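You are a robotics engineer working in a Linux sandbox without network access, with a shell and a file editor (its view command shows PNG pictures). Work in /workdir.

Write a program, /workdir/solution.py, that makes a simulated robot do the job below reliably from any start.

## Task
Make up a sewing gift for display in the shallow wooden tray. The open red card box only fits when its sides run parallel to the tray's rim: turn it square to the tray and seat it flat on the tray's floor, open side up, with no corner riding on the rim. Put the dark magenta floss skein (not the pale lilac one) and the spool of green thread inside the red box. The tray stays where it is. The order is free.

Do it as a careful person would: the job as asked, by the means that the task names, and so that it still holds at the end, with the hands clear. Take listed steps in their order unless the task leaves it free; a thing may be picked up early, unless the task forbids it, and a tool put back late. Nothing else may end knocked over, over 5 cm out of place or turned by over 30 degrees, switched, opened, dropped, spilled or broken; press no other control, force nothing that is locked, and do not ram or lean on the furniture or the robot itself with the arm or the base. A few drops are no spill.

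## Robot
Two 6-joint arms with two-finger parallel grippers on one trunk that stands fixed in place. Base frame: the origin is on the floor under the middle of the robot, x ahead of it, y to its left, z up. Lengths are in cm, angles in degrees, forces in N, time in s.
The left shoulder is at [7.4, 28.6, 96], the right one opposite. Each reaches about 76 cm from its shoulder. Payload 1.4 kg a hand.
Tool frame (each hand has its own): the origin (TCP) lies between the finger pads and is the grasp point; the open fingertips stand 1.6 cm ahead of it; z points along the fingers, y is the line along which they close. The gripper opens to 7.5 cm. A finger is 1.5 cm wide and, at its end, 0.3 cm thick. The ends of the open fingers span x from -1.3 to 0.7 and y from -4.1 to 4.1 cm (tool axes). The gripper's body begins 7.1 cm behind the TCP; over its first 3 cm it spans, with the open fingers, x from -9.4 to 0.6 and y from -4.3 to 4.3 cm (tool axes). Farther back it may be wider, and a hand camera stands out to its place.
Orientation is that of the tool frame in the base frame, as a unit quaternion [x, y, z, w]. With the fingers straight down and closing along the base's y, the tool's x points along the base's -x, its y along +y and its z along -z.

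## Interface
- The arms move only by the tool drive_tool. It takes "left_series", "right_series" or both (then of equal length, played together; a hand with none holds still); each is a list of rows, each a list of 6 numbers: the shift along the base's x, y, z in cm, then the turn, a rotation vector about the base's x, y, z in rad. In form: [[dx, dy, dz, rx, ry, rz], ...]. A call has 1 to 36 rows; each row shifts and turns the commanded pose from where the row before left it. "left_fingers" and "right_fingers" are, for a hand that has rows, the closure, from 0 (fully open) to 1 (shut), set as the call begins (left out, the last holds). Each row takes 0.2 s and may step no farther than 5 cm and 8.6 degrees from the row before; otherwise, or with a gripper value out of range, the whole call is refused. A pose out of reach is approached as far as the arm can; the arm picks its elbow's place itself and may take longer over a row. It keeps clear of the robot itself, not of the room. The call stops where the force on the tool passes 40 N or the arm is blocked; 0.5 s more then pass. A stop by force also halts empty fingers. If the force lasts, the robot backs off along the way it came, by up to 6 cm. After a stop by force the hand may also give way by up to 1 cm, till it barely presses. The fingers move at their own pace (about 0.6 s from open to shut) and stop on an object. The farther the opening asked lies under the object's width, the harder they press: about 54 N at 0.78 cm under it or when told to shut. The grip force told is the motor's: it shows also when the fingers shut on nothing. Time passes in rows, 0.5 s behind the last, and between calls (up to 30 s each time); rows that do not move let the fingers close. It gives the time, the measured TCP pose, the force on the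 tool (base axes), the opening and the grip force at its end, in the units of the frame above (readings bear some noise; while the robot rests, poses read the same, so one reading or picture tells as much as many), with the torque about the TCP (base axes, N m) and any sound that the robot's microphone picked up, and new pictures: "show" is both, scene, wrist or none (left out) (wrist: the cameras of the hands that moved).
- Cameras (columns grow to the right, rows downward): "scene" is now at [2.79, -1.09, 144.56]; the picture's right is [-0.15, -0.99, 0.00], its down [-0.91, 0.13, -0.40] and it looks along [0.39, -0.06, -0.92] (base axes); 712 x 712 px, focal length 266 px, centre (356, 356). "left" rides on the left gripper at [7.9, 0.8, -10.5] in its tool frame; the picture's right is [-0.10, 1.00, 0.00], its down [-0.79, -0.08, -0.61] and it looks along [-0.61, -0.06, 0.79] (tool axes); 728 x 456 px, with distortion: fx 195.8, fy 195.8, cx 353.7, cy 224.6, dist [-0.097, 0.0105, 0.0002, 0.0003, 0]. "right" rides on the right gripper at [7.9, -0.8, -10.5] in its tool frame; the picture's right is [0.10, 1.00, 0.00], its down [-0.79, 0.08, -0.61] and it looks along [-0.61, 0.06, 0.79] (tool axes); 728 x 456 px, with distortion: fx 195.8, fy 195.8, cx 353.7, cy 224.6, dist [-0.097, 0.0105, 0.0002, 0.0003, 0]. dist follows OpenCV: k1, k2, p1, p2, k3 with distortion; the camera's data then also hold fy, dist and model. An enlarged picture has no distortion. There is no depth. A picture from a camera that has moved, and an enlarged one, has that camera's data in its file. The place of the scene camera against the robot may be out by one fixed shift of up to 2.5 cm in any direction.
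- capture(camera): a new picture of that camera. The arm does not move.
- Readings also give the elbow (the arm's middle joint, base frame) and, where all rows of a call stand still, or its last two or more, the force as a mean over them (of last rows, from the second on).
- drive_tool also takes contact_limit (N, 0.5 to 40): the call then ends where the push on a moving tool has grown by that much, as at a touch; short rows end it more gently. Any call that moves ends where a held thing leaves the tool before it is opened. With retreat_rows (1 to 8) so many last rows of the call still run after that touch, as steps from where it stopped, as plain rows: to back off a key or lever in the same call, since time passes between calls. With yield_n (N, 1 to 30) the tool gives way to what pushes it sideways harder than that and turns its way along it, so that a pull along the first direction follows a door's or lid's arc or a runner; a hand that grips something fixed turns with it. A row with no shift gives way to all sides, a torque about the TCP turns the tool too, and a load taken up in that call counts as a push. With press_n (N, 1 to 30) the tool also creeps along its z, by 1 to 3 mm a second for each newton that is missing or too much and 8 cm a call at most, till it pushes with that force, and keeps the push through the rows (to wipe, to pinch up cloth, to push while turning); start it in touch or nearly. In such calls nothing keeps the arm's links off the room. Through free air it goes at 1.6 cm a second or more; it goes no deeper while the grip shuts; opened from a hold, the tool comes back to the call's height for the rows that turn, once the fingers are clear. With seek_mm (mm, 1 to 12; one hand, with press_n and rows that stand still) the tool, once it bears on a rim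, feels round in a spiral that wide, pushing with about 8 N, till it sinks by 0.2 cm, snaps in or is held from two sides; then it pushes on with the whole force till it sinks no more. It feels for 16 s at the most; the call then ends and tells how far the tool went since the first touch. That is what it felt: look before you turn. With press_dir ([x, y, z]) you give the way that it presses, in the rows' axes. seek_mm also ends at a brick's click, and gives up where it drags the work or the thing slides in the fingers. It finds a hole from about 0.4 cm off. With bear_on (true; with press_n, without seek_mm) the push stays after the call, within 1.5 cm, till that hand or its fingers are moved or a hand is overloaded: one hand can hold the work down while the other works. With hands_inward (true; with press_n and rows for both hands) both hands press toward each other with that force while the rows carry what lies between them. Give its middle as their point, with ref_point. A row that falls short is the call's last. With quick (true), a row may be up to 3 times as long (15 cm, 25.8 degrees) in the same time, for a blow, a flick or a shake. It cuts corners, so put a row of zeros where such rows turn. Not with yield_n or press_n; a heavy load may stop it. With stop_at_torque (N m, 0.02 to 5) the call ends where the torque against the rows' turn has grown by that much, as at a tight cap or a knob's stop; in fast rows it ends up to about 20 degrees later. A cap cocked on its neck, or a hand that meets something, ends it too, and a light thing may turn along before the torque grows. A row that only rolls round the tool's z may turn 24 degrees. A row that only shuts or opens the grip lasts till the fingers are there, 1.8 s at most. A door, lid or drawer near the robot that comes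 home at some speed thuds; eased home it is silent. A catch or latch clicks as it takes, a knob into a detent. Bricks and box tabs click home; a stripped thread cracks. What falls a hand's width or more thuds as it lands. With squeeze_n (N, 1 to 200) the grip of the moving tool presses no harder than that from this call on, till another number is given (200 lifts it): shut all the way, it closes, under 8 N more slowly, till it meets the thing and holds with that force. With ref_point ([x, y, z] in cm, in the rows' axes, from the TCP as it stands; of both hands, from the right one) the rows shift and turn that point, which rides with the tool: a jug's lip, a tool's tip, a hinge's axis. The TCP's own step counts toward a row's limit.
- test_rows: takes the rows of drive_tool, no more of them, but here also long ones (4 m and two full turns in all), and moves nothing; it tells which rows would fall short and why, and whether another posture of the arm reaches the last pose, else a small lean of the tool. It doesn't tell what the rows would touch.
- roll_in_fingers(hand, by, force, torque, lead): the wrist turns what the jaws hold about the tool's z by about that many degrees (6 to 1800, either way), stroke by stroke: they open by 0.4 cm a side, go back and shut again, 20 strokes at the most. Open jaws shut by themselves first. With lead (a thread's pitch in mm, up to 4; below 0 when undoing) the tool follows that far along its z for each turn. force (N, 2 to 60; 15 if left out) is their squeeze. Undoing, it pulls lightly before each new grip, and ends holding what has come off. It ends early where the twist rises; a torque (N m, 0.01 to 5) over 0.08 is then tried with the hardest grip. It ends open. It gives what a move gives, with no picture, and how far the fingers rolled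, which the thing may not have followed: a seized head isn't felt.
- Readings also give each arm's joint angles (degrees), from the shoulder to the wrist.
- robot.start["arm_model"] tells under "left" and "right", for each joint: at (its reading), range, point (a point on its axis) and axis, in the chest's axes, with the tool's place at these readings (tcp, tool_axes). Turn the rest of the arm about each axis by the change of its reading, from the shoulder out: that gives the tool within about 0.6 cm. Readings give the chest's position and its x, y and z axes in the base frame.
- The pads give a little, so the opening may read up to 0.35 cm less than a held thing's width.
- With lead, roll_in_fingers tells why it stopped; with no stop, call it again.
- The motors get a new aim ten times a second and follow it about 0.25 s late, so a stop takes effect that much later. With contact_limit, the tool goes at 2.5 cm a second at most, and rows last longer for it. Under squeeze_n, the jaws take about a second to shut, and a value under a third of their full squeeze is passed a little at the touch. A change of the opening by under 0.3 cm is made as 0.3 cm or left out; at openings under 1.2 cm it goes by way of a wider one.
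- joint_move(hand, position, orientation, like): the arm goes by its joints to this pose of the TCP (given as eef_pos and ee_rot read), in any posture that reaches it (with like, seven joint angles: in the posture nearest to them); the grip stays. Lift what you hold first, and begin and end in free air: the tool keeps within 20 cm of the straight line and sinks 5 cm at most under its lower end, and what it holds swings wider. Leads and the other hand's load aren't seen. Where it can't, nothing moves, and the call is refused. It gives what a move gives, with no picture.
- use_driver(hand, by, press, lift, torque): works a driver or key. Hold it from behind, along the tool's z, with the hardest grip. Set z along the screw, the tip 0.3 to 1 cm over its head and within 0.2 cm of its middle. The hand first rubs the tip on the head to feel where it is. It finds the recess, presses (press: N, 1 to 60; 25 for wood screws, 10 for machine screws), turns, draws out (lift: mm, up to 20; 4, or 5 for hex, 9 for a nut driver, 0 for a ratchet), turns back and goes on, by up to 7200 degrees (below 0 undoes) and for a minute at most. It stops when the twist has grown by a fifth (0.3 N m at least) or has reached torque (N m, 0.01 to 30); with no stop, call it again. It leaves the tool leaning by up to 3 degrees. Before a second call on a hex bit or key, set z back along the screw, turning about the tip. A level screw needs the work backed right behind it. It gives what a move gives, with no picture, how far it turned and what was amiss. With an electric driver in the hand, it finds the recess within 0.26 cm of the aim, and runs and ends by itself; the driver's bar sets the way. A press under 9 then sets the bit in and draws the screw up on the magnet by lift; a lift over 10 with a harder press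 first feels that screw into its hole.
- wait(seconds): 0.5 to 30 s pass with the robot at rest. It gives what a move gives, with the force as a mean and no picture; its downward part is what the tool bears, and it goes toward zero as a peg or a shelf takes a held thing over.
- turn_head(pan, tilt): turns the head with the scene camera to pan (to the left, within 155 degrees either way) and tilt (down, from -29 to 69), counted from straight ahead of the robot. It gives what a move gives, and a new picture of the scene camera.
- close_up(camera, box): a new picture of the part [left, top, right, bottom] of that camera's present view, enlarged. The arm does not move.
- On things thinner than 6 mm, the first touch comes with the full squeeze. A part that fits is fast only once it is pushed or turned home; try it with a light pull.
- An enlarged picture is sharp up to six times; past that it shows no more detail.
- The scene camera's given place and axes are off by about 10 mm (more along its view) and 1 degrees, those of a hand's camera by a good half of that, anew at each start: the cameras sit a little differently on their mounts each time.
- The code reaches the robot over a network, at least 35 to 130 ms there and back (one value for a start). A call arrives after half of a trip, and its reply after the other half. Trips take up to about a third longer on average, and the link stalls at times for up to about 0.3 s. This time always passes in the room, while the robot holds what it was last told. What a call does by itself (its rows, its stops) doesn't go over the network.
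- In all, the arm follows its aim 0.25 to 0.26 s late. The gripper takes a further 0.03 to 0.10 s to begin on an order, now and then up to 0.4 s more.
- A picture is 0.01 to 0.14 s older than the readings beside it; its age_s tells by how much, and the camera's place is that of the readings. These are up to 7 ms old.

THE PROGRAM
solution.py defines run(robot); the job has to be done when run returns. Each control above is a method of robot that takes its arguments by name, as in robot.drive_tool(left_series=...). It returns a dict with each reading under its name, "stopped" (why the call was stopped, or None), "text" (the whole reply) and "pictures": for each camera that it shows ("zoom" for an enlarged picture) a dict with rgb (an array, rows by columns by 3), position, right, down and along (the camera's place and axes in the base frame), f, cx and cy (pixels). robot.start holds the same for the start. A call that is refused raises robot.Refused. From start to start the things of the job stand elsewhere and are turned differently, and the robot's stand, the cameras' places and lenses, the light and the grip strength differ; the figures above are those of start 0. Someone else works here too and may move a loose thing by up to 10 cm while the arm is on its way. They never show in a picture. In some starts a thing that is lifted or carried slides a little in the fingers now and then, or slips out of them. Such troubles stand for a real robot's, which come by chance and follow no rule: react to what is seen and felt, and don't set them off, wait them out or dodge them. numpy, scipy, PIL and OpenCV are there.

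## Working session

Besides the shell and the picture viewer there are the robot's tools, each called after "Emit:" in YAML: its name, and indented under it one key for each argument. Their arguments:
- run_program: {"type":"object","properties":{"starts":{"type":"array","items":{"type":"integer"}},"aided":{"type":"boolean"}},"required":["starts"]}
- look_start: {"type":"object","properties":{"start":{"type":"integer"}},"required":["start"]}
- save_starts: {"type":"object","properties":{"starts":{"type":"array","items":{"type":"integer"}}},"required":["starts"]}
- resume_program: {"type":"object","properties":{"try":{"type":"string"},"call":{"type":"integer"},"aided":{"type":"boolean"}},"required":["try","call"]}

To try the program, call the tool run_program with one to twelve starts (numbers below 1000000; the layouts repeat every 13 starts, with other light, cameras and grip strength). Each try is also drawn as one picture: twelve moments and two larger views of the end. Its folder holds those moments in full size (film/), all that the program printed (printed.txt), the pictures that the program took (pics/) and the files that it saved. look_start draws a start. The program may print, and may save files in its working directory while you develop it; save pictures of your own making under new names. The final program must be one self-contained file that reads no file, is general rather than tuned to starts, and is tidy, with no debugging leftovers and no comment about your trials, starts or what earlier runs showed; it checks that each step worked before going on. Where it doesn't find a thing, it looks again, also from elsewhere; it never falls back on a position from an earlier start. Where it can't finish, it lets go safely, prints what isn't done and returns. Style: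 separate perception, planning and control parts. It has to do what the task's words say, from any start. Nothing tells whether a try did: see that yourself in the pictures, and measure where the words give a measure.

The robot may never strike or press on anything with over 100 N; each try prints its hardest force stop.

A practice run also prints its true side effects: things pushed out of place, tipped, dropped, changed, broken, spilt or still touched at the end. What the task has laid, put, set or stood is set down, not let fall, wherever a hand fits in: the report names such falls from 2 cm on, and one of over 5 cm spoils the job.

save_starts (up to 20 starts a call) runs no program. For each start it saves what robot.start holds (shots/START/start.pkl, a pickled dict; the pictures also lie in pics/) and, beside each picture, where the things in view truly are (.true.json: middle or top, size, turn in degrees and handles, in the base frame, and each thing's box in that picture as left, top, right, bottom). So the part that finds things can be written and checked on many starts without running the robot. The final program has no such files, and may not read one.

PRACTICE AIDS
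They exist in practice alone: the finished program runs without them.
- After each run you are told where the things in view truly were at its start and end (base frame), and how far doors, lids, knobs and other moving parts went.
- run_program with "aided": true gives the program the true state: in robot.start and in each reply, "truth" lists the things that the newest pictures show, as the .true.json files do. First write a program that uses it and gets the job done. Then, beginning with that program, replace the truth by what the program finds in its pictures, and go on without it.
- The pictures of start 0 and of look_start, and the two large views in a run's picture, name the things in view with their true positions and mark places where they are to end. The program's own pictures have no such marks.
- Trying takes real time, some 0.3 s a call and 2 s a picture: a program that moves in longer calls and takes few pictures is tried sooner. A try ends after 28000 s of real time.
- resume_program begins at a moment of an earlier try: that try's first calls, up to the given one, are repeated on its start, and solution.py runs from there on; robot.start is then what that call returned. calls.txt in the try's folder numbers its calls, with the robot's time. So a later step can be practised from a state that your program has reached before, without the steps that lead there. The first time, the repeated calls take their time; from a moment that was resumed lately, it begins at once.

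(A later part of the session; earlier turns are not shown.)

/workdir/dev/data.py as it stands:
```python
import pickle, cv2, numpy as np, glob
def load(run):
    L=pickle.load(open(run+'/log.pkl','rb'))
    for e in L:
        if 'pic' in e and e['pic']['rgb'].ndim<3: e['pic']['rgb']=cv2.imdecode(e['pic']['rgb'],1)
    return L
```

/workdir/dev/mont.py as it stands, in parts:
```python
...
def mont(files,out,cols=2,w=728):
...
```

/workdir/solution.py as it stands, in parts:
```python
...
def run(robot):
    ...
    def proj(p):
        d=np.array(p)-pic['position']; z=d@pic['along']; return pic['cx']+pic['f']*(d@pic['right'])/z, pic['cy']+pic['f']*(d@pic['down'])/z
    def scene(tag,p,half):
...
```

View /workdir/tmp/a.png

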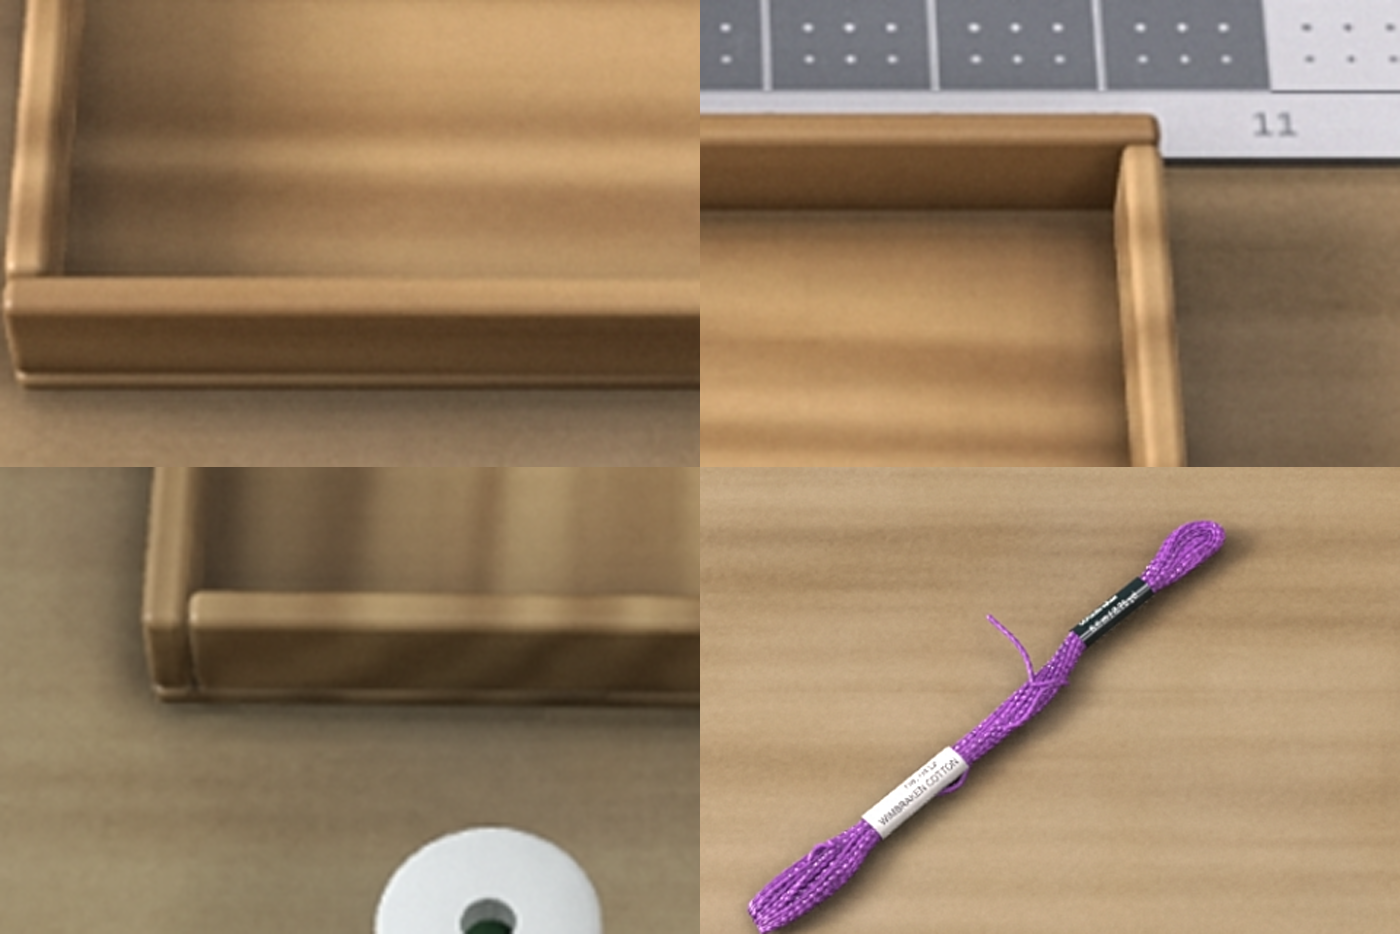

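```bash
cd /workdir; cat > dev/p1_base.py <<'EOF'
"""Make up a sewing gift: seat the red card box in the wooden tray, then lay the
magenta skein and stand the spool of green thread in it.

Lengths are in cm and angles in degrees; a pose is a 4 x 4 matrix. The file has
four parts: geometry, perception, planning and control.
"""
from dataclasses import dataclass
from functools import cached_property
from itertools import product

import cv2
import numpy as np
from scipy import ndimage
from scipy.spatial.transform import Rotation

# The things. Each has its origin in the middle of its foot, x along its length.
BOX = np.array([15.0, 13.0, 3.5])
BOX_WALL = 0.15
TRAY = np.array([19.0, 15.0, 2.2])
TRAY_WALL, TRAY_FLOOR, TRAY_ROUNDING = 0.8, 0.3, 0.2
SPOOL_HEIGHT, SPOOL_RADIUS, THREAD_RADIUS, FLANGE = 4.3, 1.4, 1.2, 0.3
SKEIN_LENGTH, SKEIN_WIDTH, SKEIN_HEIGHT = 16.0, 1.3, 0.9

# The gripper, in its tool frame.
FULL_OPENING = 7.5
FINGER_REACH = 1.6


class Trouble(Exception):
    """A step did not go as planned."""


# ----------------------------------------------------------------------------
# Geometry
# ----------------------------------------------------------------------------

def shift(x=0.0, y=0.0, z=0.0):
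    pose = np.eye(4)
    pose[:3, 3] = x, y, z
    return pose


def turn(x=0.0, y=0.0, z=0.0):
    """The pose turned by the rotation vector (x, y, z)."""
    pose = np.eye(4)
    pose[:3, :3] = Rotation.from_rotvec([x, y, z], degrees=True).as_matrix()
    return pose


def nudge(step):
    """The pose for a shift (first three numbers) and a turn (last three)."""
    return shift(*step[:3]) @ turn(*step[3:])


def step_of(pose):
    return np.r_[pose[:3, 3], Rotation.from_matrix(pose[:3, :3]).as_rotvec(degrees=True)]


def inverse(pose):
    return np.linalg.inv(pose)


def carry(pose, points):
    return np.asarray(points, float) @ pose[:3, :3].T + pose[:3, 3]


def unit(vectors):
    return vectors / np.maximum(np.linalg.norm(vectors, axis=-1, keepdims=True), 1e-9)


def heading(pose):
    return np.degrees(np.arctan2(pose[1, 0], pose[0, 0]))


def lean(pose):
    return np.degrees(np.arccos(np.clip(pose[2, 2], -1, 1)))


def wrap(angle, period=360.0):
    return (angle + period / 2) % period - period / 2


def level(pose, height):
    """The pose stood upright at this height."""
    return shift(pose[0, 3], pose[1, 3], height) @ turn(z=heading(pose))


def corners(size):
    """The eight corners of a block that stands on its origin."""
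    return np.array(list(product((-0.5, 0.5), (-0.5, 0.5), (0.0, 1.0)))) * size


EOF
cat > dev/p2_fit.py <<'EOF'
# ----------------------------------------------------------------------------
# Perception: pictures
# ----------------------------------------------------------------------------

class View:
    """A picture with its lens and the camera's pose."""

    def __init__(self, picture):
        self.rgb = np.asarray(picture["rgb"], np.float32)
        self.focal = np.array([picture["f"], picture.get("fy", picture["f"])], float)
        self.centre = np.array([picture["cx"], picture["cy"]], float) - 0.5
        self.dist = np.asarray(picture.get("dist", np.zeros(5)), float)
        self.size = np.array(self.rgb.shape[1::-1])
        axes = np.column_stack([picture[axis] for axis in ("right", "down", "along")])
        self.pose = shift(*picture["position"])
        self.pose[:3, :3] = Rotation.from_matrix(axes).as_matrix()

    def project(self, points):
        """Pixels of points given in the camera's frame."""
        depth = np.maximum(points[..., 2], 0.3)
        x, y = points[..., 0] / depth, points[..., 1] / depth
        k1, k2, p1, p2, k3 = self.dist
        r2 = x * x + y * y
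        gain = 1 + r2 * (k1 + r2 * (k2 + r2 * k3))
        bent = np.stack([x * gain + 2 * p1 * x * y + p2 * (r2 + 2 * x * x),
                         y * gain + p1 * (r2 + 2 * y * y) + 2 * p2 * x * y], -1)
        return bent * self.focal + self.centre

    def pixels(self, points):
        """Pixels of points given in the world."""
        return self.project(carry(inverse(self.pose), points))

    def rays(self, pixels):
        """Directions of pixels in the camera's frame, with a depth of one."""
        flat = ((np.asarray(pixels, float) - self.centre) / self.focal).reshape(-1, 1, 2)
        stop = (cv2.TERM_CRITERIA_COUNT, 30, 0)
        flat = cv2.undistortPointsIter(flat, np.eye(3), self.dist, None, None, stop)[:, 0]
        return np.column_stack([flat, np.ones(len(flat))])

    def on_plane(self, pixels, height):
        """Where the pixels' rays meet the level plane at this height."""
        rays = self.rays(pixels) @ self.pose[:3, :3].T
        reach = (height - self.pose[2, 3]) / np.minimum(rays[:, 2], -1e-3)
        return self.pose[:3, 3] + rays * reach[:, None]

    def shows(self, pixels, margin=2):
        return np.all((pixels >= margin) & (pixels < self.size - 1 - margin), axis=-1)

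    @cached_property
    def smooth(self):
        return cv2.GaussianBlur(self.rgb, (0, 0), 0.7)

    @cached_property
    def colours(self):
        """Masks of the colours that tell the things apart."""
        r, g, b = np.moveaxis(self.smooth + 4, -1, 0)
        most, least = np.maximum(np.maximum(r, g), b), np.minimum(np.minimum(r, g), b)
        grey = most < 1.3 * least
        masks = {
            "red": (r > 1.55 * g) & (b > 0.9 * g) & (r > 1.35 * b),
            "magenta": (r > 1.25 * g) & (b > 1.45 * g) & (b > 0.85 * r) & (b > 60),
            "green": (g > 1.25 * r) & (g > 1.2 * b),
            "white": grey & (most > 120),
            "black": (most < 1.3 * least + 4) & (most < 105),
        }
        masks["wood"] = (r > 0.95 * g) & (g > 1.1 * b) & (r < 1.7 * g)
        return {name: mask.astype(np.float32) for name, mask in masks.items()}


def sample(image, pixels):
    """The image's values at pixels of any shape."""
    rows = pixels.reshape(len(pixels), -1, 2).astype(np.float32)
    values = cv2.remap(image, rows[..., 0], rows[..., 1], cv2.INTER_LINEAR,
                       borderMode=cv2.BORDER_REPLICATE)
    return values.reshape(pixels.shape[:-1] + image.shape[2:])


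# ----------------------------------------------------------------------------
# Perception: outlines of the things, as seen from an eye in the thing's frame
# ----------------------------------------------------------------------------

@dataclass
class Outline:
    """Short pieces of edge: their middles, half spans and ways out of the thing."""
    points: np.ndarray
    spans: np.ndarray
    outward: np.ndarray
    colour: np.ndarray

    def __getitem__(self, chosen):
        return Outline(*(part[chosen] for part in vars(self).values()))

    @staticmethod
    def join(outlines):
        return Outline(*(np.concatenate(parts) for parts in zip(*(vars(o).values() for o in outlines))))

    @staticmethod
    def along(path, outward, colour):
        """The pieces between the successive points of a path."""
        points = (path[1:] + path[:-1]) / 2
        return Outline(points, (path[1:] - path[:-1]) / 2,
                       np.broadcast_to(outward, points.shape), np.full(len(points), colour))

    @staticmethod
    def straight(start, end, outward, colour, piece, trim=0.25):
        start, end = np.array(start, float), np.array(end, float)
        length, way = np.linalg.norm(end - start), unit(end - start)
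        path = np.linspace(start + trim * way, end - trim * way, max(3, round(length / piece)) + 1)
        return Outline.along(path, outward, colour)


def hidden(points, eye, blocks):
    """Which points lie behind one of the blocks, each given by two corners."""
    rays = eye - points
    rays = np.where(np.abs(rays) < 1e-6, 1e-6, rays)
    result = np.zeros(len(points), bool)
    for low, high in blocks:
        a, b = (np.array(low) - points) / rays, (np.array(high) - points) / rays
        enter, leave = np.minimum(a, b).max(1), np.maximum(a, b).min(1)
        result |= (leave > np.maximum(enter, 0)) & (enter < 1)
    return result


def box_outline(eye):
    """The box's silhouette: the edges between a face turned to the eye and one turned away."""
    middle, axes, edges = np.array([0, 0, BOX[2] / 2]), np.eye(3), []
    for k, a, b in product(range(3), (-1, 1), (-1, 1)):
        first, second = a * axes[(k + 1) % 3], b * axes[(k + 2) % 3]
        point, half = middle + (first + second) * BOX / 2, axes[k] * BOX / 2
        if ((eye - point) @ first > 0) != ((eye - point) @ second > 0):
            edges.append(Outline.straight(point - half, point + half, first + second, "red", 0.7))
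    return Outline.join(edges)


def tray_outline(eye):
    """The brows of the rounded rim, and the foot of each side turned to the eye."""
    up, edges, walls = np.array([0.0, 0.0, 1.0]), [], []
    for k, side in product((0, 1), (-1, 1)):
        out, way = side * np.eye(3)[k], np.eye(3)[1 - k]
        outer, inner = TRAY[k] / 2, TRAY[k] / 2 - TRAY_WALL
        half = way * (TRAY[1 - k] / 2 - TRAY_WALL)
        for face, place in ((out, outer), (-out, inner)):
            axis = out * place - face * TRAY_ROUNDING + up * (TRAY[2] - TRAY_ROUNDING)
            normal = unit(np.cross(way, eye - axis))
            normal = normal * np.sign(normal @ (face + up))
            if normal @ face > 0 and normal @ up > 0:
                brow = axis + normal * TRAY_ROUNDING
                edges.append(Outline.straight(brow - half, brow + half, normal, "wood", 1.2))
        foot = out * (outer - 0.04) + up * 0.04
        if (eye - foot) @ out > 0:
            edges.append(Outline.straight(foot - half, foot + half, out - up, "wood", 1.2))
        ends = np.array([out * (inner + 0.17) - half - way * 0.6,
                         out * (outer - 0.17) + half + way * 0.6 + up * (TRAY[2] - 0.17)])
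        walls.append((ends.min(0), ends.max(0)))
    outline = Outline.join(edges)
    return outline[~hidden(outline.points, eye, walls)]


def spool_outline(eye):
    """The sides of the thread, the flange turned to the eye and the near arc of the other."""
    toward = unit(np.array([eye[0], eye[1], 0.0]))
    across, up = np.array([-toward[1], toward[0], 0.0]), np.array([0.0, 0.0, 1.0])
    away = max(np.hypot(eye[0], eye[1]), SPOOL_RADIUS + 0.01)
    near, far = (SPOOL_HEIGHT, 0.0) if eye[2] > SPOOL_HEIGHT / 2 else (0.0, SPOOL_HEIGHT)
    inward, edges = np.sign(far - near), []
    for side in (-1, 1):
        cosine = THREAD_RADIUS / away
        normal = toward * cosine + side * across * np.sqrt(1 - cosine ** 2)
        line = normal * THREAD_RADIUS
        edges.append(Outline.straight(line + up * (near + inward * 1.3), line + up * (far - inward * 0.7),
                                      normal, "green", 0.35, trim=0))
    for height, first, last, way in ((near + inward * 0.05, 100, 260, -inward),
                                     (near + inward * (FLANGE - 0.05), -75, 75, inward),
                                     (far - inward * 0.05, -75, 75, inward)):
        angles = np.radians(np.linspace(first, last, 13))[:, None]
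        ring = np.cos(angles) * toward + np.sin(angles) * across
        edges.append(Outline.along(ring * (SPOOL_RADIUS - 0.02) + up * height,
                                   ring[1:] + ring[:-1] + way * up, "white"))
    return Outline.join(edges)


# ----------------------------------------------------------------------------
# Perception: fitting an outline to a picture
# ----------------------------------------------------------------------------

@dataclass
class Fit:
    """A thing's pose in the camera's frame, and how well the picture bears it out."""
    pose: np.ndarray
    matched: int
    share: float
    spread: np.ndarray


def lay_out(view, outline, pose):
    """The pieces that fall into the picture, with their pixels and outward normals there."""
    points = carry(pose, outline.points)
    pixels = view.project(points)
    spans = view.project(carry(pose, outline.points + outline.spans)) - pixels
    normals = unit(spans[:, ::-1] * [1, -1])
    outward = view.project(carry(pose, outline.points + 0.05 * outline.outward)) - pixels
    normals *= np.where(np.sum(normals * outward, 1) < 0, -1, 1)[:, None]
    keep = view.shows(pixels, 4) & (points[:, 2] > 1)
    return outline[keep], pixels[keep], spans[keep], normals[keep]


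def edge_strengths(view, outline, pixels, spans, normals, offsets):
    """How much each offset across each piece looks like its edge, and where something covers it."""
    across = pixels[:, None] + offsets[None, :, None] * normals[:, None]
    grid = across[:, :, None] + np.linspace(-0.9, 0.9, 7)[:, None] * spans[:, None, None]
    profile = np.log(sample(view.smooth, grid).mean(2) + 25)
    slope = np.gradient(profile, offsets, axis=1)
    grey = slope.mean(2, keepdims=True)
    strength = np.linalg.norm(grey + 3 * (slope - grey), axis=2)
    inside, outside = across - 2.5 * normals[:, None], across + 2.5 * normals[:, None]
    covered = np.zeros(strength.shape, bool)
    for colour in np.unique(outline.colour):
        rows, mask = outline.colour == colour, view.colours[colour]
        gate = sample(mask, inside[rows])
        if colour == "wood":
            cover = view.colours["black"] + view.colours["red"] + view.colours["magenta"]
        else:
            cover = view.colours["black"]
            gate = gate * (1 - sample(mask, outside[rows]))
        covered[rows] = sample(cover, inside[rows]) + sample(cover, outside[rows]) > 0.5
        strength[rows] *= gate > 0.3
    covered |= ~view.shows(across)
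    return np.where(covered, 0, strength), covered


def match_edges(view, outline, pixels, spans, normals, search):
    """For each piece the offset of its likeliest edge, a weight, and whether it is in plain sight."""
    offsets = np.arange(-search - 1, search + 1.01, 0.5)
    strength, covered = edge_strengths(view, outline, pixels, spans, normals, offsets)
    before, middle, after = strength[:, :-2], strength[:, 1:-1], strength[:, 2:]
    peak = (middle >= before) & (middle > after) & (before > 0) & (after > 0)
    score = peak * middle * np.exp(-0.5 * (offsets[1:-1] / search) ** 2)
    rows, best = np.arange(len(score)), score.argmax(1)
    a, b, c = before[rows, best], middle[rows, best], after[rows, best]
    offset = offsets[1:-1][best] + 0.25 * np.clip((a - c) / np.minimum(a - 2 * b + c, -1e-6), -1, 1)
    weight = np.clip((score[rows, best] - 0.02) / 0.08, 0, 1)
    return offset, weight, ~covered[:, len(offsets) // 2]


def slopes(function):
    """The change of a function of a pose step, per cm and per degree."""
    base = function(np.zeros(6))
    return np.column_stack([(function(0.01 * step) - base) / 0.01 for step in np.eye(6)])


def fit_outline(view, outline_of, guess, doubt, searches=(12, 8, 5, 3, 2, 2), start=None):
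    """Move a thing from its guessed pose till its outline lies on the picture's edges.

    The doubt is how far off the guess may be, along and about the thing's own axes.
    """
    pose = guess if start is None else start
    stiffness = np.diag(1 / np.square(doubt))
    for search in searches:
        laid = lay_out(view, outline_of(inverse(pose)[:3, 3]), pose)
        outline, pixels, _, normals = laid
        if len(pixels) < 6:
            return Fit(guess, 0, 0.0, np.linalg.inv(stiffness))
        offset, weight, plain = match_edges(view, *laid, search)
        edge = pixels + offset[:, None] * normals

        def miss(step):
            return np.sum((view.project(carry(pose @ nudge(step), outline.points)) - edge) * normals, 1)

        for width in np.geomspace(search, max(0.5, search / 5), 4):
            error, slope = miss(np.zeros(6)), slopes(miss)
            pull = slope.T * (weight / (1 + (error / width) ** 2) ** 2 / max(1.0, search / 3) ** 2)
            firmness = pull @ slope + stiffness
            step = np.linalg.solve(firmness, -pull @ error - stiffness @ step_of(inverse(guess) @ pose))
            pose = pose @ nudge(step)
    good = (np.abs(miss(np.zeros(6))) < 1.0) & (weight > 0.1)
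    return Fit(pose, int(good.sum()), good.sum() / max((plain | good).sum(), 1), np.linalg.inv(firmness))


EOF
cat > dev/viz.py <<'EOF'
import cv2, numpy as np
def draw(S,view,items,scale=1,crop=None):
    im=np.ascontiguousarray(view.rgb[:,:,::-1].astype(np.uint8))
    im=cv2.resize(im,None,fx=scale,fy=scale,interpolation=cv2.INTER_CUBIC)
    allp=[]
    for of,pose,col in items:
        o,px,sp,n=S.lay_out(view,of(np.linalg.inv(pose)[:3,3]),pose)
        allp.append(px)
        for p,s in zip(px,sp):
            a=((p-0.35*s+0.5)*scale-0.5)*16; b=((p+0.35*s+0.5)*scale-0.5)*16
            cv2.line(im,tuple(a.astype(int)),tuple(b.astype(int)),col,1,cv2.LINE_AA,4)
    if crop is not None:
        p=np.vstack(allp); lo=np.maximum((p.min(0)-crop)*scale,0).astype(int); hi=((p.max(0)+crop)*scale).astype(int)
        im=im[lo[1]:hi[1],lo[0]:hi[0]]
    return im
EOF
cat dev/p1_base.py dev/p2_fit.py > dev/sol.py
cat > dev/t1.py <<'EOF'
import sys; sys.path.insert(0,'/workdir/dev')
from data import *; import sol as S; from sol import *
np.set_printoptions(precision=2, suppress=True, linewidth=160)
def tp(T,n): t=T[n]; return shift(t['centre'][0],t['centre'][1],76)@turn(z=t['yaw'])
def read(r,h):
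    P=shift(*r[h+'_eef_pos']); P[:3,:3]=Rotation.from_quat(r[h+'_ee_rot']).as_matrix(); return P
for run in sorted(glob.glob('/workdir/runs/004_*')):
    L=load(run); print(run[-11:])
    B=tp(L[0]['truth'],'red gift box')
    for e in L:
        if 'tips' in e['tag'] or e['tag'] in('rhand','skein','tray','left skein','wide'): continue
        v=View(e['pic']); g=inverse(v.pose)@B
        f=fit_outline(v,box_outline,g,[4,4,4,6,6,6],(60,40,25,12,8,5,3,2,2))
        if f.share<0.6 or f.matched<40: continue
        cam=B@inverse(f.pose); E=cam@inverse(v.pose)
        if ' ' in e['tag']:
            h=e['tag'].split()[0]; R=read(e['read'],h); d=(E@R)[:3,3]-R[:3,3]
            print(' ',e['tag'][:9].ljust(9),f.matched,round(f.share,2),'dTCP',d,'rot',step_of(E)[3:],'in tool',step_of(inverse(R)@E@R))
        else: print(' ',e['tag'],f.matched,round(f.share,2),'dcam',cam[:3,3]-v.pose[:3,3],'rot',step_of(E)[3:],'dbox',(v.pose@f.pose-B)[:3,3])
EOF
time python3 dev/t1.py
```

```text
004_start13
  box 87 0.97 dcam [ 0.84 -1.32 -1.45] rot [ 0.39 -0.42  0.05] dbox [-1.37  0.81  1.35]
  right box 73 0.96 dTCP [ 0.84  0.29 -0.75] rot [ 1.37 -3.   -1.76] in tool [-0.84  0.29  0.75 -1.38 -3.01  1.74]
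  right box 84 0.99 dTCP [ 1.23  0.24 -0.07] rot [ 1.14 -3.15 -1.36] in tool [-1.13  0.24  0.48 -0.6  -3.14  1.69]
  right box 66 0.94 dTCP [ 0.37  0.97 -0.12] rot [ 1.67 -2.36 -1.66] in tool [-0.92  0.17  0.46  1.66 -2.66  1.14]
  right box 85 1.0 dTCP [ 0.93 -1.07 -0.3 ] rot [ 1.93 -2.54 -1.61] in tool [-1.2   0.27  0.76 -2.42  0.39  2.6 ]
  right spo 77 1.0 dTCP [ 0.94  0.72 -0.39] rot [ 2.55 -2.   -1.42] in tool [-1.03  0.37  0.59 -1.45 -2.72  1.73]
  right tra 46 1.0 dTCP [0.64 0.61 0.8 ] rot [ 3.89 -1.99 -0.27] in tool [-0.92  0.61 -0.46 -3.41 -2.    1.87]
  left tray 81 0.93 dTCP [-0.09  2.17  1.78] rot [1.42 1.69 1.73] in tool [ 0.81  2.02 -1.78 -0.77  2.07 -1.74]
  left tray 84 0.93 dTCP [-0.21  2.02  0.25] rot [1.12 2.56 2.14] in tool [ 1.22  1.3  -1.   -0.22  2.62 -2.35]
004_start14
  box 87 1.0 dcam [-1.15 -1.26 -0.02] rot [-1.88 -0.93  0.08] dbox [-0.04  3.53 -1.59]
  right box 75 0.9 dTCP [ 0.28 -0.14 -0.45] rot [ 2.05  0.99 -2.87] in tool [-0.29 -0.14  0.45 -2.05  1.    2.86]
  right box 80 0.92 dTCP [ 0.43  0.17 -0.57] rot [ 2.41  1.12 -2.34] in tool [-0.21  0.17  0.68 -1.49  1.12  3.01]
  right box 80 0.92 dTCP [ 0.08  0.46 -0.5 ] rot [ 2.11  2.01 -2.72] in tool [-0.25  0.16  0.61 -1.73 -0.81  3.5 ]
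  right box 82 0.94 dTCP [ 0.3  -0.68 -0.48] rot [ 1.89  0.83 -2.67] in tool [-0.53 -0.09  0.7   0.69  2.02  2.61]
  right spo 55 1.0 dTCP [ 0.64 -0.34 -0.39] rot [ 1.72  2.27 -2.63] in tool [-0.41 -0.53  0.48 -1.86  1.57  3.02]
  right tra 52 1.0 dTCP [ 1.02 -0.61 -1.28] rot [-0.23  1.47 -2.12] in tool [-0.38 -0.62  1.58  1.1   1.45  1.84]
  left tray 86 0.97 dTCP [ 0.45  0.   -1.7 ] rot [-1.02 -3.18  1.81] in tool [-0.44  0.15  1.7  -0.08 -3.34 -1.81]
  left tray 64 0.83 dTCP [ 1.07 -0.36 -0.82] rot [-2.11 -1.63  0.92] in tool [-0.48  0.49  1.21 -0.13 -2.64 -0.98]
004_start15
  box 90 1.0 dcam [-0.79 -2.64 -0.01] rot [-0.18 -0.75  0.8 ] dbox [-0.41  2.33 -0.54]
  right box 82 0.92 dTCP [-0.47  0.4   0.5 ] rot [-1.71 -3.82  1.42] in tool [ 0.47  0.4  -0.5   1.72 -3.82 -1.43]
  right box 83 0.92 dTCP [-0.44 -0.04  0.49] rot [-1.58 -4.36  1.18] in tool [ 0.25 -0.04 -0.61  1.09 -4.36 -1.64]
  right box 89 0.99 dTCP [ 0.11 -0.59  0.44] rot [-1.   -4.02  1.25] in tool [ 0.27 -0.39 -0.57  3.32 -1.17 -2.51]
  right box 88 1.0 dTCP [-0.37  0.64  0.35] rot [-0.41 -4.2   1.56] in tool [ 0.58  0.   -0.58 -3.75 -2.47 -0.31]
  right spo 40 1.0 dTCP [-1.65  0.97  1.86] rot [ 3.56 -3.54  2.14] in tool [ 0.87  1.46 -2.06 -2.52 -4.53 -1.71]
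  left tray 56 1.0 dTCP [0.53 1.46 0.19] rot [ 0.04  2.4  -3.57] in tool [-0.01  1.55 -0.19  0.78  2.27  3.57]
  left tray 82 1.0 dTCP [ 0.63  1.1  -0.37] rot [ 2.07  0.91 -2.69] in tool [0.47 1.22 0.17 0.62 2.09 2.75]
004_start16
  box 69 1.0 dcam [-2.71  1.66  0.83] rot [-0.02  0.18 -0.55] dbox [ 3.25 -1.18 -0.69]
  right box 81 0.99 dTCP [-1.24  0.31  0.38] rot [ 1.72 -1.1  -0.21] in tool [ 1.24  0.3  -0.38 -1.72 -1.09  0.22]
  right box 81 0.98 dTCP [-1.16  0.29  0.06] rot [ 1.13 -0.99  0.08] in tool [ 1.07  0.29 -0.44 -1.09 -0.99  0.31]
  right box 81 0.99 dTCP [-0.79 -0.76  0.11] rot [ 1.1  -1.1  -0.06] in tool [ 0.96  0.29 -0.45  0.38 -1.51 -0.08]
  right box 88 1.0 dTCP [-0.51  0.78  0.08] rot [ 2.57 -1.03  0.22] in tool [ 0.85 -0.05 -0.39 -2.13  1.71  0.54]
  right spo 56 0.97 dTCP [-0.86 -0.28  0.12] rot [ 1.58 -0.54  0.16] in tool [ 0.87  0.02 -0.28 -1.32 -1.04  0.08]
  right tra 41 1.0 dTCP [-1.54  0.36  0.96] rot [ 2.77 -0.36  1.6 ] in tool [ 1.    0.37 -1.51 -3.18 -0.37 -0.3 ]
  left tray 60 0.98 dTCP [ 0.51  1.13 -0.84] rot [-2.13  0.5  -1.06] in tool [-0.1   1.24  0.84  2.17 -0.24  1.06]
  left tray 85 0.96 dTCP [ 0.93  1.12 -0.92] rot [-0.99  1.03 -1.59] in tool [0.55 1.44 0.74 2.04 0.05 0.66]
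004_start17
  box 83 1.0 dcam [ 0.22  1.95 -0.64] rot [-1.26  0.13  0.52] dbox [-0.27 -0.79  0.22]
  right box 84 0.98 dTCP [-1.67 -0.32  0.75] rot [-0.84  0.83 -2.98] in tool [ 1.66 -0.32 -0.77  0.87  0.8   2.98]
  right box 81 0.91 dTCP [-1.91  0.09  0.05] rot [-0.19  1.19 -2.98] in tool [ 1.78  0.09 -0.69  1.17  1.19  2.75]
  right box 80 0.91 dTCP [-1.15 -1.7  -0.01] rot [-0.35  1.23 -3.27] in tool [ 1.94  0.12 -0.68  0.26  0.91  3.38]
  right box 84 0.94 dTCP [-0.82  1.15  0.11] rot [-0.01  0.96 -3.21] in tool [ 1.29 -0.13 -0.58  1.87  0.46  2.75]
  right spo 64 1.0 dTCP [-1.51 -0.9   0.03] rot [-1.65  0.38 -2.96] in tool [ 1.69 -0.34 -0.35  1.97  0.9   2.64]
  right tra 51 0.89 dTCP [-1.85 -0.09  0.11] rot [ 0.34  1.5  -2.45] in tool [ 1.64 -0.07 -0.87  0.69  1.5   2.37]
  left tray 54 1.0 dTCP [0.87 1.93 0.91] rot [-1.67  1.96  1.3 ] in tool [-0.18  2.11 -0.92  2.23  1.29 -1.3 ]
  left tray 77 1.0 dTCP [0.31 1.16 0.29] rot [-1.47  1.97  0.93] in tool [ 0.37  1.04 -0.54  1.64  0.39 -2.01]
004_start19
  box 62 0.95 dcam [ 1.38 -0.16 -0.9 ] rot [ 0.12 -0.85  1.15] dbox [-2.91 -0.86  0.31]
  right box 82 0.98 dTCP [-0.45  0.18  0.54] rot [ 1.47 -2.01  3.16] in tool [ 0.45  0.18 -0.54 -1.5  -1.99 -3.16]
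  right box 86 0.96 dTCP [-0.45  0.1   0.5 ] rot [ 0.08 -1.89  3.76] in tool [ 0.26  0.1  -0.62 -1.32 -1.91 -3.51]
  right box 81 0.94 dTCP [-0.02 -0.31  0.53] rot [ 0.85 -1.88  3.48] in tool [ 0.08 -0.14 -0.59 -0.05 -1.67 -3.68]
  right box 85 0.98 dTCP [-0.28  0.34  0.41] rot [ 0.9  -0.38  3.23] in tool [ 0.27 -0.07 -0.53 -1.83  0.61 -2.77]
  right spo 84 0.97 dTCP [-0.26 -0.02  0.41] rot [ 1.22 -0.91  3.73] in tool [ 0.17  0.06 -0.45 -1.51 -1.28 -3.5 ]
  right tra 90 1.0 dTCP [-0.67  0.36  0.14] rot [-0.11 -0.44  3.98] in tool [ 0.55  0.36 -0.41 -1.55 -0.46 -3.66]
  left tray 54 1.0 dTCP [-0.19  0.67 -0.51] rot [-0.91 -4.84  0.69] in tool [ 0.4   0.57  0.51 -0.77 -4.87 -0.68]
  left tray 62 0.95 dTCP [ 0.01  0.33 -0.02] rot [-1.93 -5.07  0.91] in tool [ 0.2   0.24 -0.09 -2.33 -4.98  0.28]
real	0m11.281s
user	0m10.835s
sys	0m0.529s
```

```bash
cd /workdir; cat > solution.py <<'EOF'
import numpy as np, pickle, cv2
from scipy.spatial.transform import Rotation as Rot
np.set_printoptions(precision=2, suppress=True)
def pose(r,h): return np.array(r[h+'_eef_pos'],float), Rot.from_quat(r[h+'_ee_rot'])
DOWN=Rot.from_quat([0,1,0,0])
def tool(az,tilt): return Rot.from_euler('z',az,degrees=True)*Rot.from_euler('y',-tilt,degrees=True)*DOWN
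def rows(p0,R0,p1,R1,step=3.0,n=None):
    d=np.array(p1)-p0; w=(R1*R0.inv()).as_rotvec()
    n=n or int(max(1,np.ceil(np.linalg.norm(d)/step),np.ceil(np.degrees(np.linalg.norm(w))/7)))
    return [list(d/n)+list(w/n)]*n
def run(robot):
    r=robot.start; log=[]
    cmd={h:pose(r,h) for h in ('left','right')}
    park={'left':(np.array([22,50,102.]),tool(45,0)),'right':(np.array([22,-50,102.]),tool(-45,0))}
    r=robot.drive_tool(left_series=rows(*cmd['left'],*park['left'],n=14),right_series=rows(*cmd['right'],*park['right'],n=14))
    cmd=dict(park)
    r=robot.turn_head(pan=0,tilt=55)
    pic=r['pictures']['scene']
    T={t['name']:t for t in robot.start['truth']+r['truth'] if 'centre' in t}
    def keep(tag,z,cam):
        p=dict(z['pictures'][cam]); p['rgb']=cv2.imencode('.png',p['rgb'])[1]
        log.append(dict(tag=tag,pic=p,read={k:v for k,v in r.items() if k not in('pictures','text','truth')},truth=T))
    def proj(p):
        d=np.array(p)-pic['position']; z=d@pic['along']; return pic['cx']+pic['f']*(d@pic['right'])/z, pic['cy']+pic['f']*(d@pic['down'])/z
    def scene(tag,p,half):
        u,v=proj(p); w=half*pic['f']/np.linalg.norm(np.array(p)-pic['position'])
        keep(tag,robot.close_up(camera='scene',box=[u-w,v-w,u+w,v+w]),'zoom')
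    def rep(tag,h):
        p,R=pose(r,h); print(tag,'t',r['clock'],'cmd',cmd[h][0],'p',p,'rot',np.degrees((R*cmd[h][1].inv()).as_rotvec()),'F',r[h+'_contact_force'],'w',r[h+'_gripper_width'],r[h+'_grip_force'],r['stopped'])
    def go(h,p,R,n=None,**k):
        nonlocal r
        r=robot.drive_tool(**{h+'_series':rows(*cmd[h],p,R,n=n)+[[0]*6]},**k); cmd[h]=(np.array(p,float),R)
    h='right'
    go(h,[40,-45,86],tool(0,0))
    for c in (0,0.33,0.66,1.0):
        go(h,*cmd[h],n=4,right_fingers=c); rep('fingers',h)
        keep(h+' tips',robot.close_up(camera=h,box=[274,160,434,260]),'zoom')
    go(h,*cmd[h],n=4,right_fingers=0.7)
    go(h,[42,-42,80],tool(0,20),show='wrist'); keep('right low',r,h); rep('low',h)
    for z in (79,78.5,78,77.75,77.5,77.25,77,76.75,76.5,76.25):
        go(h,[42,-42,z],tool(0,20),n=2,show='wrist' if z in(79,77.5,76.5) else 'none'); rep('down',h)
        if z in(79,77.5,76.5): keep('right low',r,h)
    for z in (77,77.5,78,78.5,80):
        go(h,[42,-42,z],tool(0,20),n=2); rep('up',h)
    for lim in (3,6):
        go(h,[42,-42,76],tool(0,20),n=12,contact_limit=lim); rep('limit',h); print(r['text'].split('clock')[0])
        r=robot.drive_tool(right_series=[[0]*6]*2); rep('still',h)
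        cmd[h]=pose(r,h)
        go(h,cmd[h][0]+[0,0,3],cmd[h][1]); rep('lift',h)
    go(h,[40,-35,95],tool(0,20),right_fingers=0)
    R=Rot.from_euler('z',60,degrees=True)*Rot.from_euler('x',0,degrees=True)*tool(0,75)
    go(h,[38,0,108],R); rep('show',h); scene('hand',cmd[h][0],11)
    R=R*Rot.from_euler('z',-75,degrees=True)
    go(h,[38,0,108],R,right_fingers=0.8); rep('show',h); scene('hand',cmd[h][0],11)
    pickle.dump(log,open('log.pkl','wb'))
EOF
```

```text
(no output)
```

Emit:
run_program:
  starts: [15]
  aided: true

```text
start 15: the program ran to its end; ended at 52 s after 39 calls; force stops 0; side effects: none; picture: runs/005_start15/film.png
truly, at the start (base frame, cm): red gift box middle [42.1, -22.3, 77.7], turned 30.0 degrees; floss tray top [53.5, 4.0, 76.3], turned -90.0 degrees; magenta floss skein middle [44.7, 36.0, 76.7], turned 45.0 degrees; red gift box top [42.1, -22.3, 76.1], turned 30.0 degrees; thread spool middle [40.2, 5.3, 78.1], turned 19.0 degrees; floss tray middle [53.5, 4.0, 77.1], turned -90.0 degrees; order card middle [39.5, -77.5, 76.0], turned -93.0 degrees; brown gift box lid middle [52.5, -78.0, 79.0], turned -90.0 degrees
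truly, at the end (base frame, cm): red gift box middle [42.1, -22.3, 77.7], turned 30.0 degrees; floss tray top [53.5, 4.0, 76.3], turned -90.0 degrees; magenta floss skein middle [44.7, 36.0, 76.7], turned 45.0 degrees; red gift box top [42.1, -22.3, 76.1], turned 30.0 degrees; thread spool middle [40.2, 5.3, 78.1], turned 19.0 degrees; floss tray middle [53.5, 4.0, 77.1], turned -90.0 degrees
truly, parts that move: cut bead organiser lid turns from 0 (shut) to 180 (open) degrees: 180 at the start, 180 to 180 on the way, 180 at the end
51 -0.1 ] F [-0.6, -0.7, 1.5] w 2.2 0.1 None
down t 24.6 cmd [ 42.   -42.    77.25] p [ 42.03 -42.12  77.56] rot [-0.45 -0.28 -0.08] F [-0.6, -0.1, 1.3] w 2.2 0.0 None
down t 25.7 cmd [ 42. -42.  77.] p [ 42.13 -42.13  77.34] rot [-0.56 -0.51 -0.1 ] F [0.6, -0.9, 1.5] w 2.2 0.0 None
down t 26.9 cmd [ 42.   -42.    76.75] p [ 42.13 -42.19  77.21] rot [-0.56 -0.51 -0.1 ] F [0.3, -0.5, 1.1] w 2.2 0.1 None
down t 28.0 cmd [ 42.  -42.   76.5] p [ 42.15 -42.16  77.19] rot [-0.56 -0.51 -0.1 ] F [-2.2, 0.6, 4.0] w 2.2 0.0 None
down t 29.2 cmd [ 42.   -42.    76.25] p [ 42.14 -42.17  77.19] rot [-0.56 -0.51 -0.1 ] F [-0.5, 0.0, 5.8] w 2.2 0.2 None
up t 30.4 cmd [ 42. -42.  77.] p [ 42.14 -42.16  77.2 ] rot [-0.56 -0.51 -0.1 ] F [1.1, -0.1, 0.6] w 2.2 0.0 None
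up t 31.5 cmd [ 42.  -42.   77.5] p [ 41.89 -42.08  77.23] rot [-0.43 -0.04 -0.19] F [1.3, -0.9, -2.4] w 2.2 0.2 None
up t 32.7 cmd [ 42. -42.  78.] p [ 41.64 -41.96  77.53] rot [-0.21  0.55 -0.15] F [-0.2, -0.3, -1.8] w 2.2 0.0 None
up t 33.8 cmd [ 42.  -42.   78.5] p [ 41.48 -41.92  77.94] rot [-0.09  0.77 -0.13] F [-0.8, -0.1, -2.0] w 2.2 0.1 None
up t 35.2 cmd [ 42. -42.  80.] p [ 41.57 -41.94  79.48] rot [-0.09  0.55 -0.13] F [-0.4, -0.5, -2.6] w 2.2 0.0 None
limit t 36.3 cmd [ 42. -42.  76.] p [ 41.56 -41.96  79.48] rot [-0.21  0.55 -0.15] F [-0.2, 0.0, -0.1] w 2.2 0.0 stopped in row 3 (right hand): the force on the tool changed by as much as was asked; the commanded pose now lies on the row's line, as far along as the tool got

still t 37.2 cmd [ 42. -42.  76.] p [ 41.56 -41.96  79.48] rot [-0.21  0.55 -0.15] F [-1.5, 0.2, -0.1] w 2.2 0.0 None
lift t 38.2 cmd [ 41.56 -41.96  82.48] p [ 41.12 -41.83  81.92] rot [ 0.36  0.81 -0.06] F [-0.4, 0.7, -2.5] w 2.2 0.1 None
limit t 41.5 cmd [ 42. -42.  76.] p [ 42.31 -42.13  77.22] rot [-0.23 -0.15 -0.04] F [-0.3, 0.5, 0.9] w 2.2 0.4 stopped in row 13 (right hand): the force on the tool changed by as much as was asked; the commanded pose now lies on the row's line, as far along as the tool got

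still t 42.5 cmd [ 42. -42.  76.] p [ 42.31 -42.13  77.22] rot [-0.23 -0.15 -0.04] F [-1.4, 0.2, 0.3] w 2.2 0.0 None
lift t 43.5 cmd [ 42.31 -42.13  80.22] p [ 41.9  -41.93  79.72] rot [ 0.25  0.58 -0.07] F [-0.8, -0.7, -2.5] w 2.2 0.1 None
show t 48.8 cmd [ 38.   0. 108.] p [ 37.9   -0.39 107.49] rot [-0.34  0.8  -0.68] F [-4.1, -3.6, -1.4] w 7.5 0.1 None
show t 51.9 cmd [ 38.   0. 108.] p [ 38.19  -0.01 107.7 ] rot [-0.05  0.59 -0.02] F [0.9, -1.0, -0.6] w 1.45 0.0 None
```

```bash
cd /workdir; head -11 runs/005_start15/printed.txt | cut -c1-170; python3 - <<'EOF'
import sys; sys.path.insert(0,'dev')
from data import *; from mont import mont
L=load('runs/005_start15')
b=lambda e:e['pic']['rgb'][:,:,::-1]
mont([b(L[3]),b(L[6]),b(L[-2]),b(L[-1])],'tmp/a.png',2,712)
EOF
```

```text
fingers t 8.8 cmd [ 40. -45.  86.] p [ 39.41 -44.97  86.13] rot [ 0.23  0.11 -0.57] F [-5.6, 1.4, 0.3] w 7.5 0.1 None
fingers t 10.6 cmd [ 40. -45.  86.] p [ 39.59 -44.93  86.1 ] rot [ 0.23  0.   -0.46] F [-3.6, 1.3, 1.3] w 5.0 0.0 None
fingers t 12.4 cmd [ 40. -45.  86.] p [ 39.6  -44.95  86.1 ] rot [ 0.23  0.   -0.34] F [-3.5, 1.2, 0.0] w 2.6 0.1 None
fingers t 14.3 cmd [ 40. -45.  86.] p [ 39.61 -44.95  86.1 ] rot [ 0.23  0.   -0.34] F [-3.5, 1.3, 0.4] w 0.0 45.4 None
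low t 17.5 cmd [ 42. -42.  80.] p [ 41.81 -42.16  79.68] rot [-0.23  0.55 -0.04] F [5.1, -3.1, -1.4] w 2.2 0.1 None
down t 18.7 cmd [ 42. -42.  79.] p [ 42.21 -42.17  79.57] rot [-0.68 -0.73 -0.12] F [-0.7, -0.8, 1.8] w 2.2 0.0 None
down t 19.9 cmd [ 42.  -42.   78.5] p [ 42.18 -42.16  79.  ] rot [-0.56 -0.62 -0.1 ] F [0.5, -0.2, 1.2] w 2.2 0.0 None
down t 21.1 cmd [ 42. -42.  78.] p [ 42.15 -42.16  78.36] rot [-0.56 -0.62 -0.1 ] F [0.4, -0.9, 1.6] w 2.2 0.0 None
down t 22.2 cmd [ 42.   -42.    77.75] p [ 42.15 -42.16  78.23] rot [-0.56 -0.51 -0.1 ] F [-0.3, -1.0, 1.8] w 2.2 0.0 None
down t 23.4 cmd [ 42.  -42.   77.5] p [ 42.2  -42.22  77.94] rot [-0.56 -0.51 -0.1 ] F [-0.6, -0.7, 1.5] w 2.2 0.1 None
down t 24.6 cmd [ 42.   -42.    77.25] p [ 42.03 -42.12  77.56] rot [-0.45 -0.28 -0.08] F [-0.6, -0.1, 1.3] w 2.2 0.0 None
```

View /workdir/tmp/a.png

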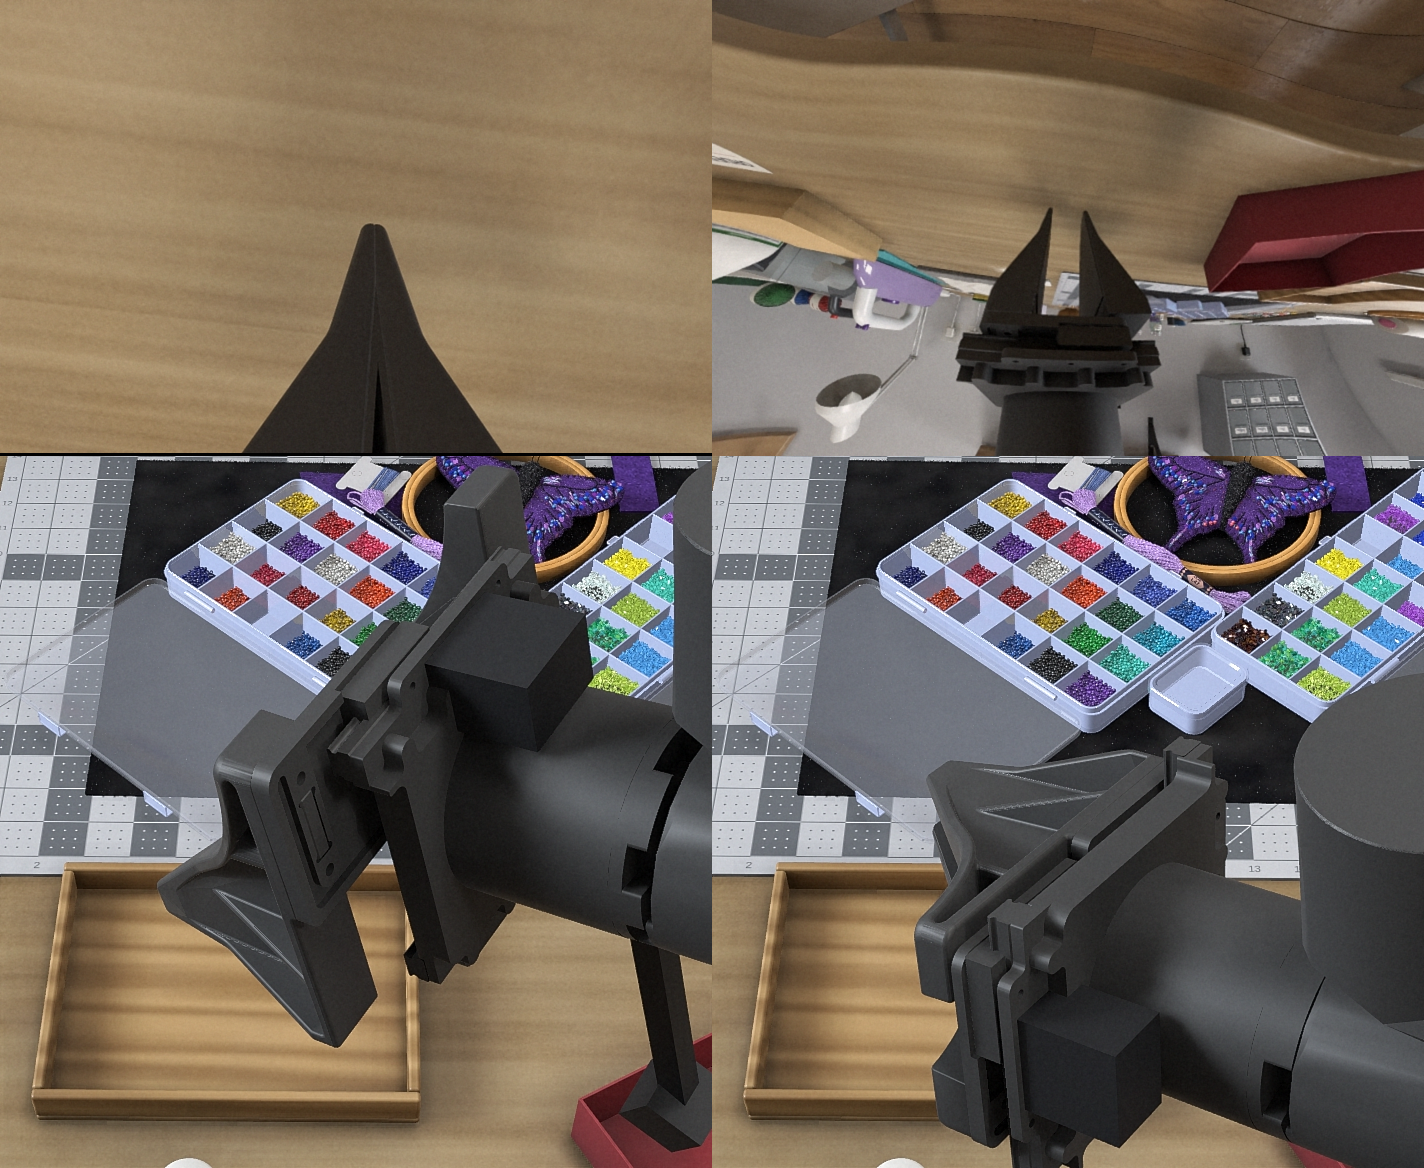

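```bash
cd /workdir; cat > dev/t2.py <<'EOF'
import sys; sys.path.insert(0,'/workdir/dev')
from data import *; import sol as S; from sol import *
np.set_printoptions(precision=2, suppress=True, linewidth=160)
def read(r,h):
    P=shift(*r[h+'_eef_pos']); P[:3,:3]=Rotation.from_quat(r[h+'_ee_rot']).as_matrix(); return P
def apexes(v,mount):
    m=cv2.morphologyEx(v.colours['black'].astype(np.uint8),cv2.MORPH_OPEN,np.ones((3,3)))
    n,lab,st,_=cv2.connectedComponentsWithStats(m)
    ks=sorted([k for k in range(1,n) if st[k,4]>3000],key=lambda k:st[k,0])
    out=[]
    for k in ks:
        ys,xs=np.nonzero(lab==k); px=np.c_[xs,ys]
        r=v.rays(px)@mount[:3,:3].T
        el=np.arctan2(r[:,2],-r[:,0])
        top=el>el.max()-0.004
        p=unit(r[top]).mean(0); 
        out.append(p)
    return out
rows=[]
for run in sorted(glob.glob('/workdir/runs/00[45]_*')):
    for e in load(run):
        if 'tips' not in e['tag']: continue
        h=e['tag'].split()[0]; v=View(e['pic']); mount=inverse(read(e['read'],h))@v.pose
        a=apexes(v,mount); w=e['read'][h+'_gripper_width']
        if len(a)!=2: print(run[-11:],h,len(a)); continue
        # rays scaled to equal distance from the camera in the xz plane
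        a=[p/np.hypot(p[0],p[2]) for p in a]
        sep=a[1][1]-a[0][1]; D=(w+0.2)/sep
        P=[mount[:3,3]+p*D for p in a]
        print(run[-11:],h,'w',w,'sep %.4f'%sep,'mid',(P[0]+P[1])/2,'diff',P[1]-P[0],mount[:3,3])
        if '004' in run: rows.append((P[0]+P[1])/2)
print(np.mean(rows,0),np.std(rows,0))
EOF
python3 dev/t2.py
```

```text
004_start13 right 1
004_start13 left w 7.5 sep 0.5378 mid [ 0.77 -0.05  2.  ] diff [0.07 7.7  0.04] [  7.87   0.86 -10.43]
004_start14 right w 7.49 sep 0.6009 mid [1.27 0.13 0.46] diff [0.01 7.69 0.01] [  8.01  -0.71 -10.42]
004_start14 left w 7.49 sep 0.6545 mid [ 1.56  0.76 -0.51] diff [0.05 7.69 0.03] [  7.88   0.84 -10.41]
004_start15 right w 7.5 sep 0.5582 mid [0.41 0.21 1.1 ] diff [-0.02  7.7  -0.02] [  7.97  -0.7  -10.44]
004_start15 left w 7.5 sep 0.5847 mid [ 1.19 -0.39  0.97] diff [0.08 7.7  0.04] [  7.82   0.84 -10.41]
004_start16 right w 7.5 sep 0.5434 mid [-0.19 -0.24  1.22] diff [0.03 7.7  0.02] [  7.82  -0.78 -10.46]
004_start16 left w 7.5 sep 0.5903 mid [ 0.8  -0.39  0.57] diff [0.02 7.7  0.01] [  7.87   0.66 -10.39]
004_start17 right w 7.49 sep 0.5165 mid [-0.76  0.22  1.63] diff [-0.07  7.69 -0.05] [  7.92  -0.81 -10.47]
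004_start17 left w 7.49 sep 0.5726 mid [ 1.48 -0.13  1.32] diff [-0.09  7.69 -0.05] [  7.97   0.7  -10.43]
004_start19 right w 7.5 sep 0.5510 mid [ 0.61 -0.09  1.45] diff [-0.02  7.7  -0.02] [  7.94  -0.77 -10.45]
004_start19 left w 7.5 sep 0.5925 mid [ 0.81 -0.2   0.44] diff [-0.04  7.7  -0.03] [  7.97   0.86 -10.4 ]
005_start15 right w 7.5 sep 0.5567 mid [0.39 0.23 1.1 ] diff [-0.03  7.7  -0.02] [  7.98  -0.69 -10.46]
005_start15 right w 5.0 sep 0.3802 mid [0.47 0.23 1.  ] diff [-0.01  5.2  -0.01] [  7.96  -0.68 -10.44]
005_start15 right w 2.6 sep 0.2087 mid [0.62 0.21 0.77] diff [-0.   2.8 -0. ] [  7.98  -0.68 -10.44]
005_start15 right 1
[ 0.72 -0.02  0.97] [0.67 0.32 0.66]
```

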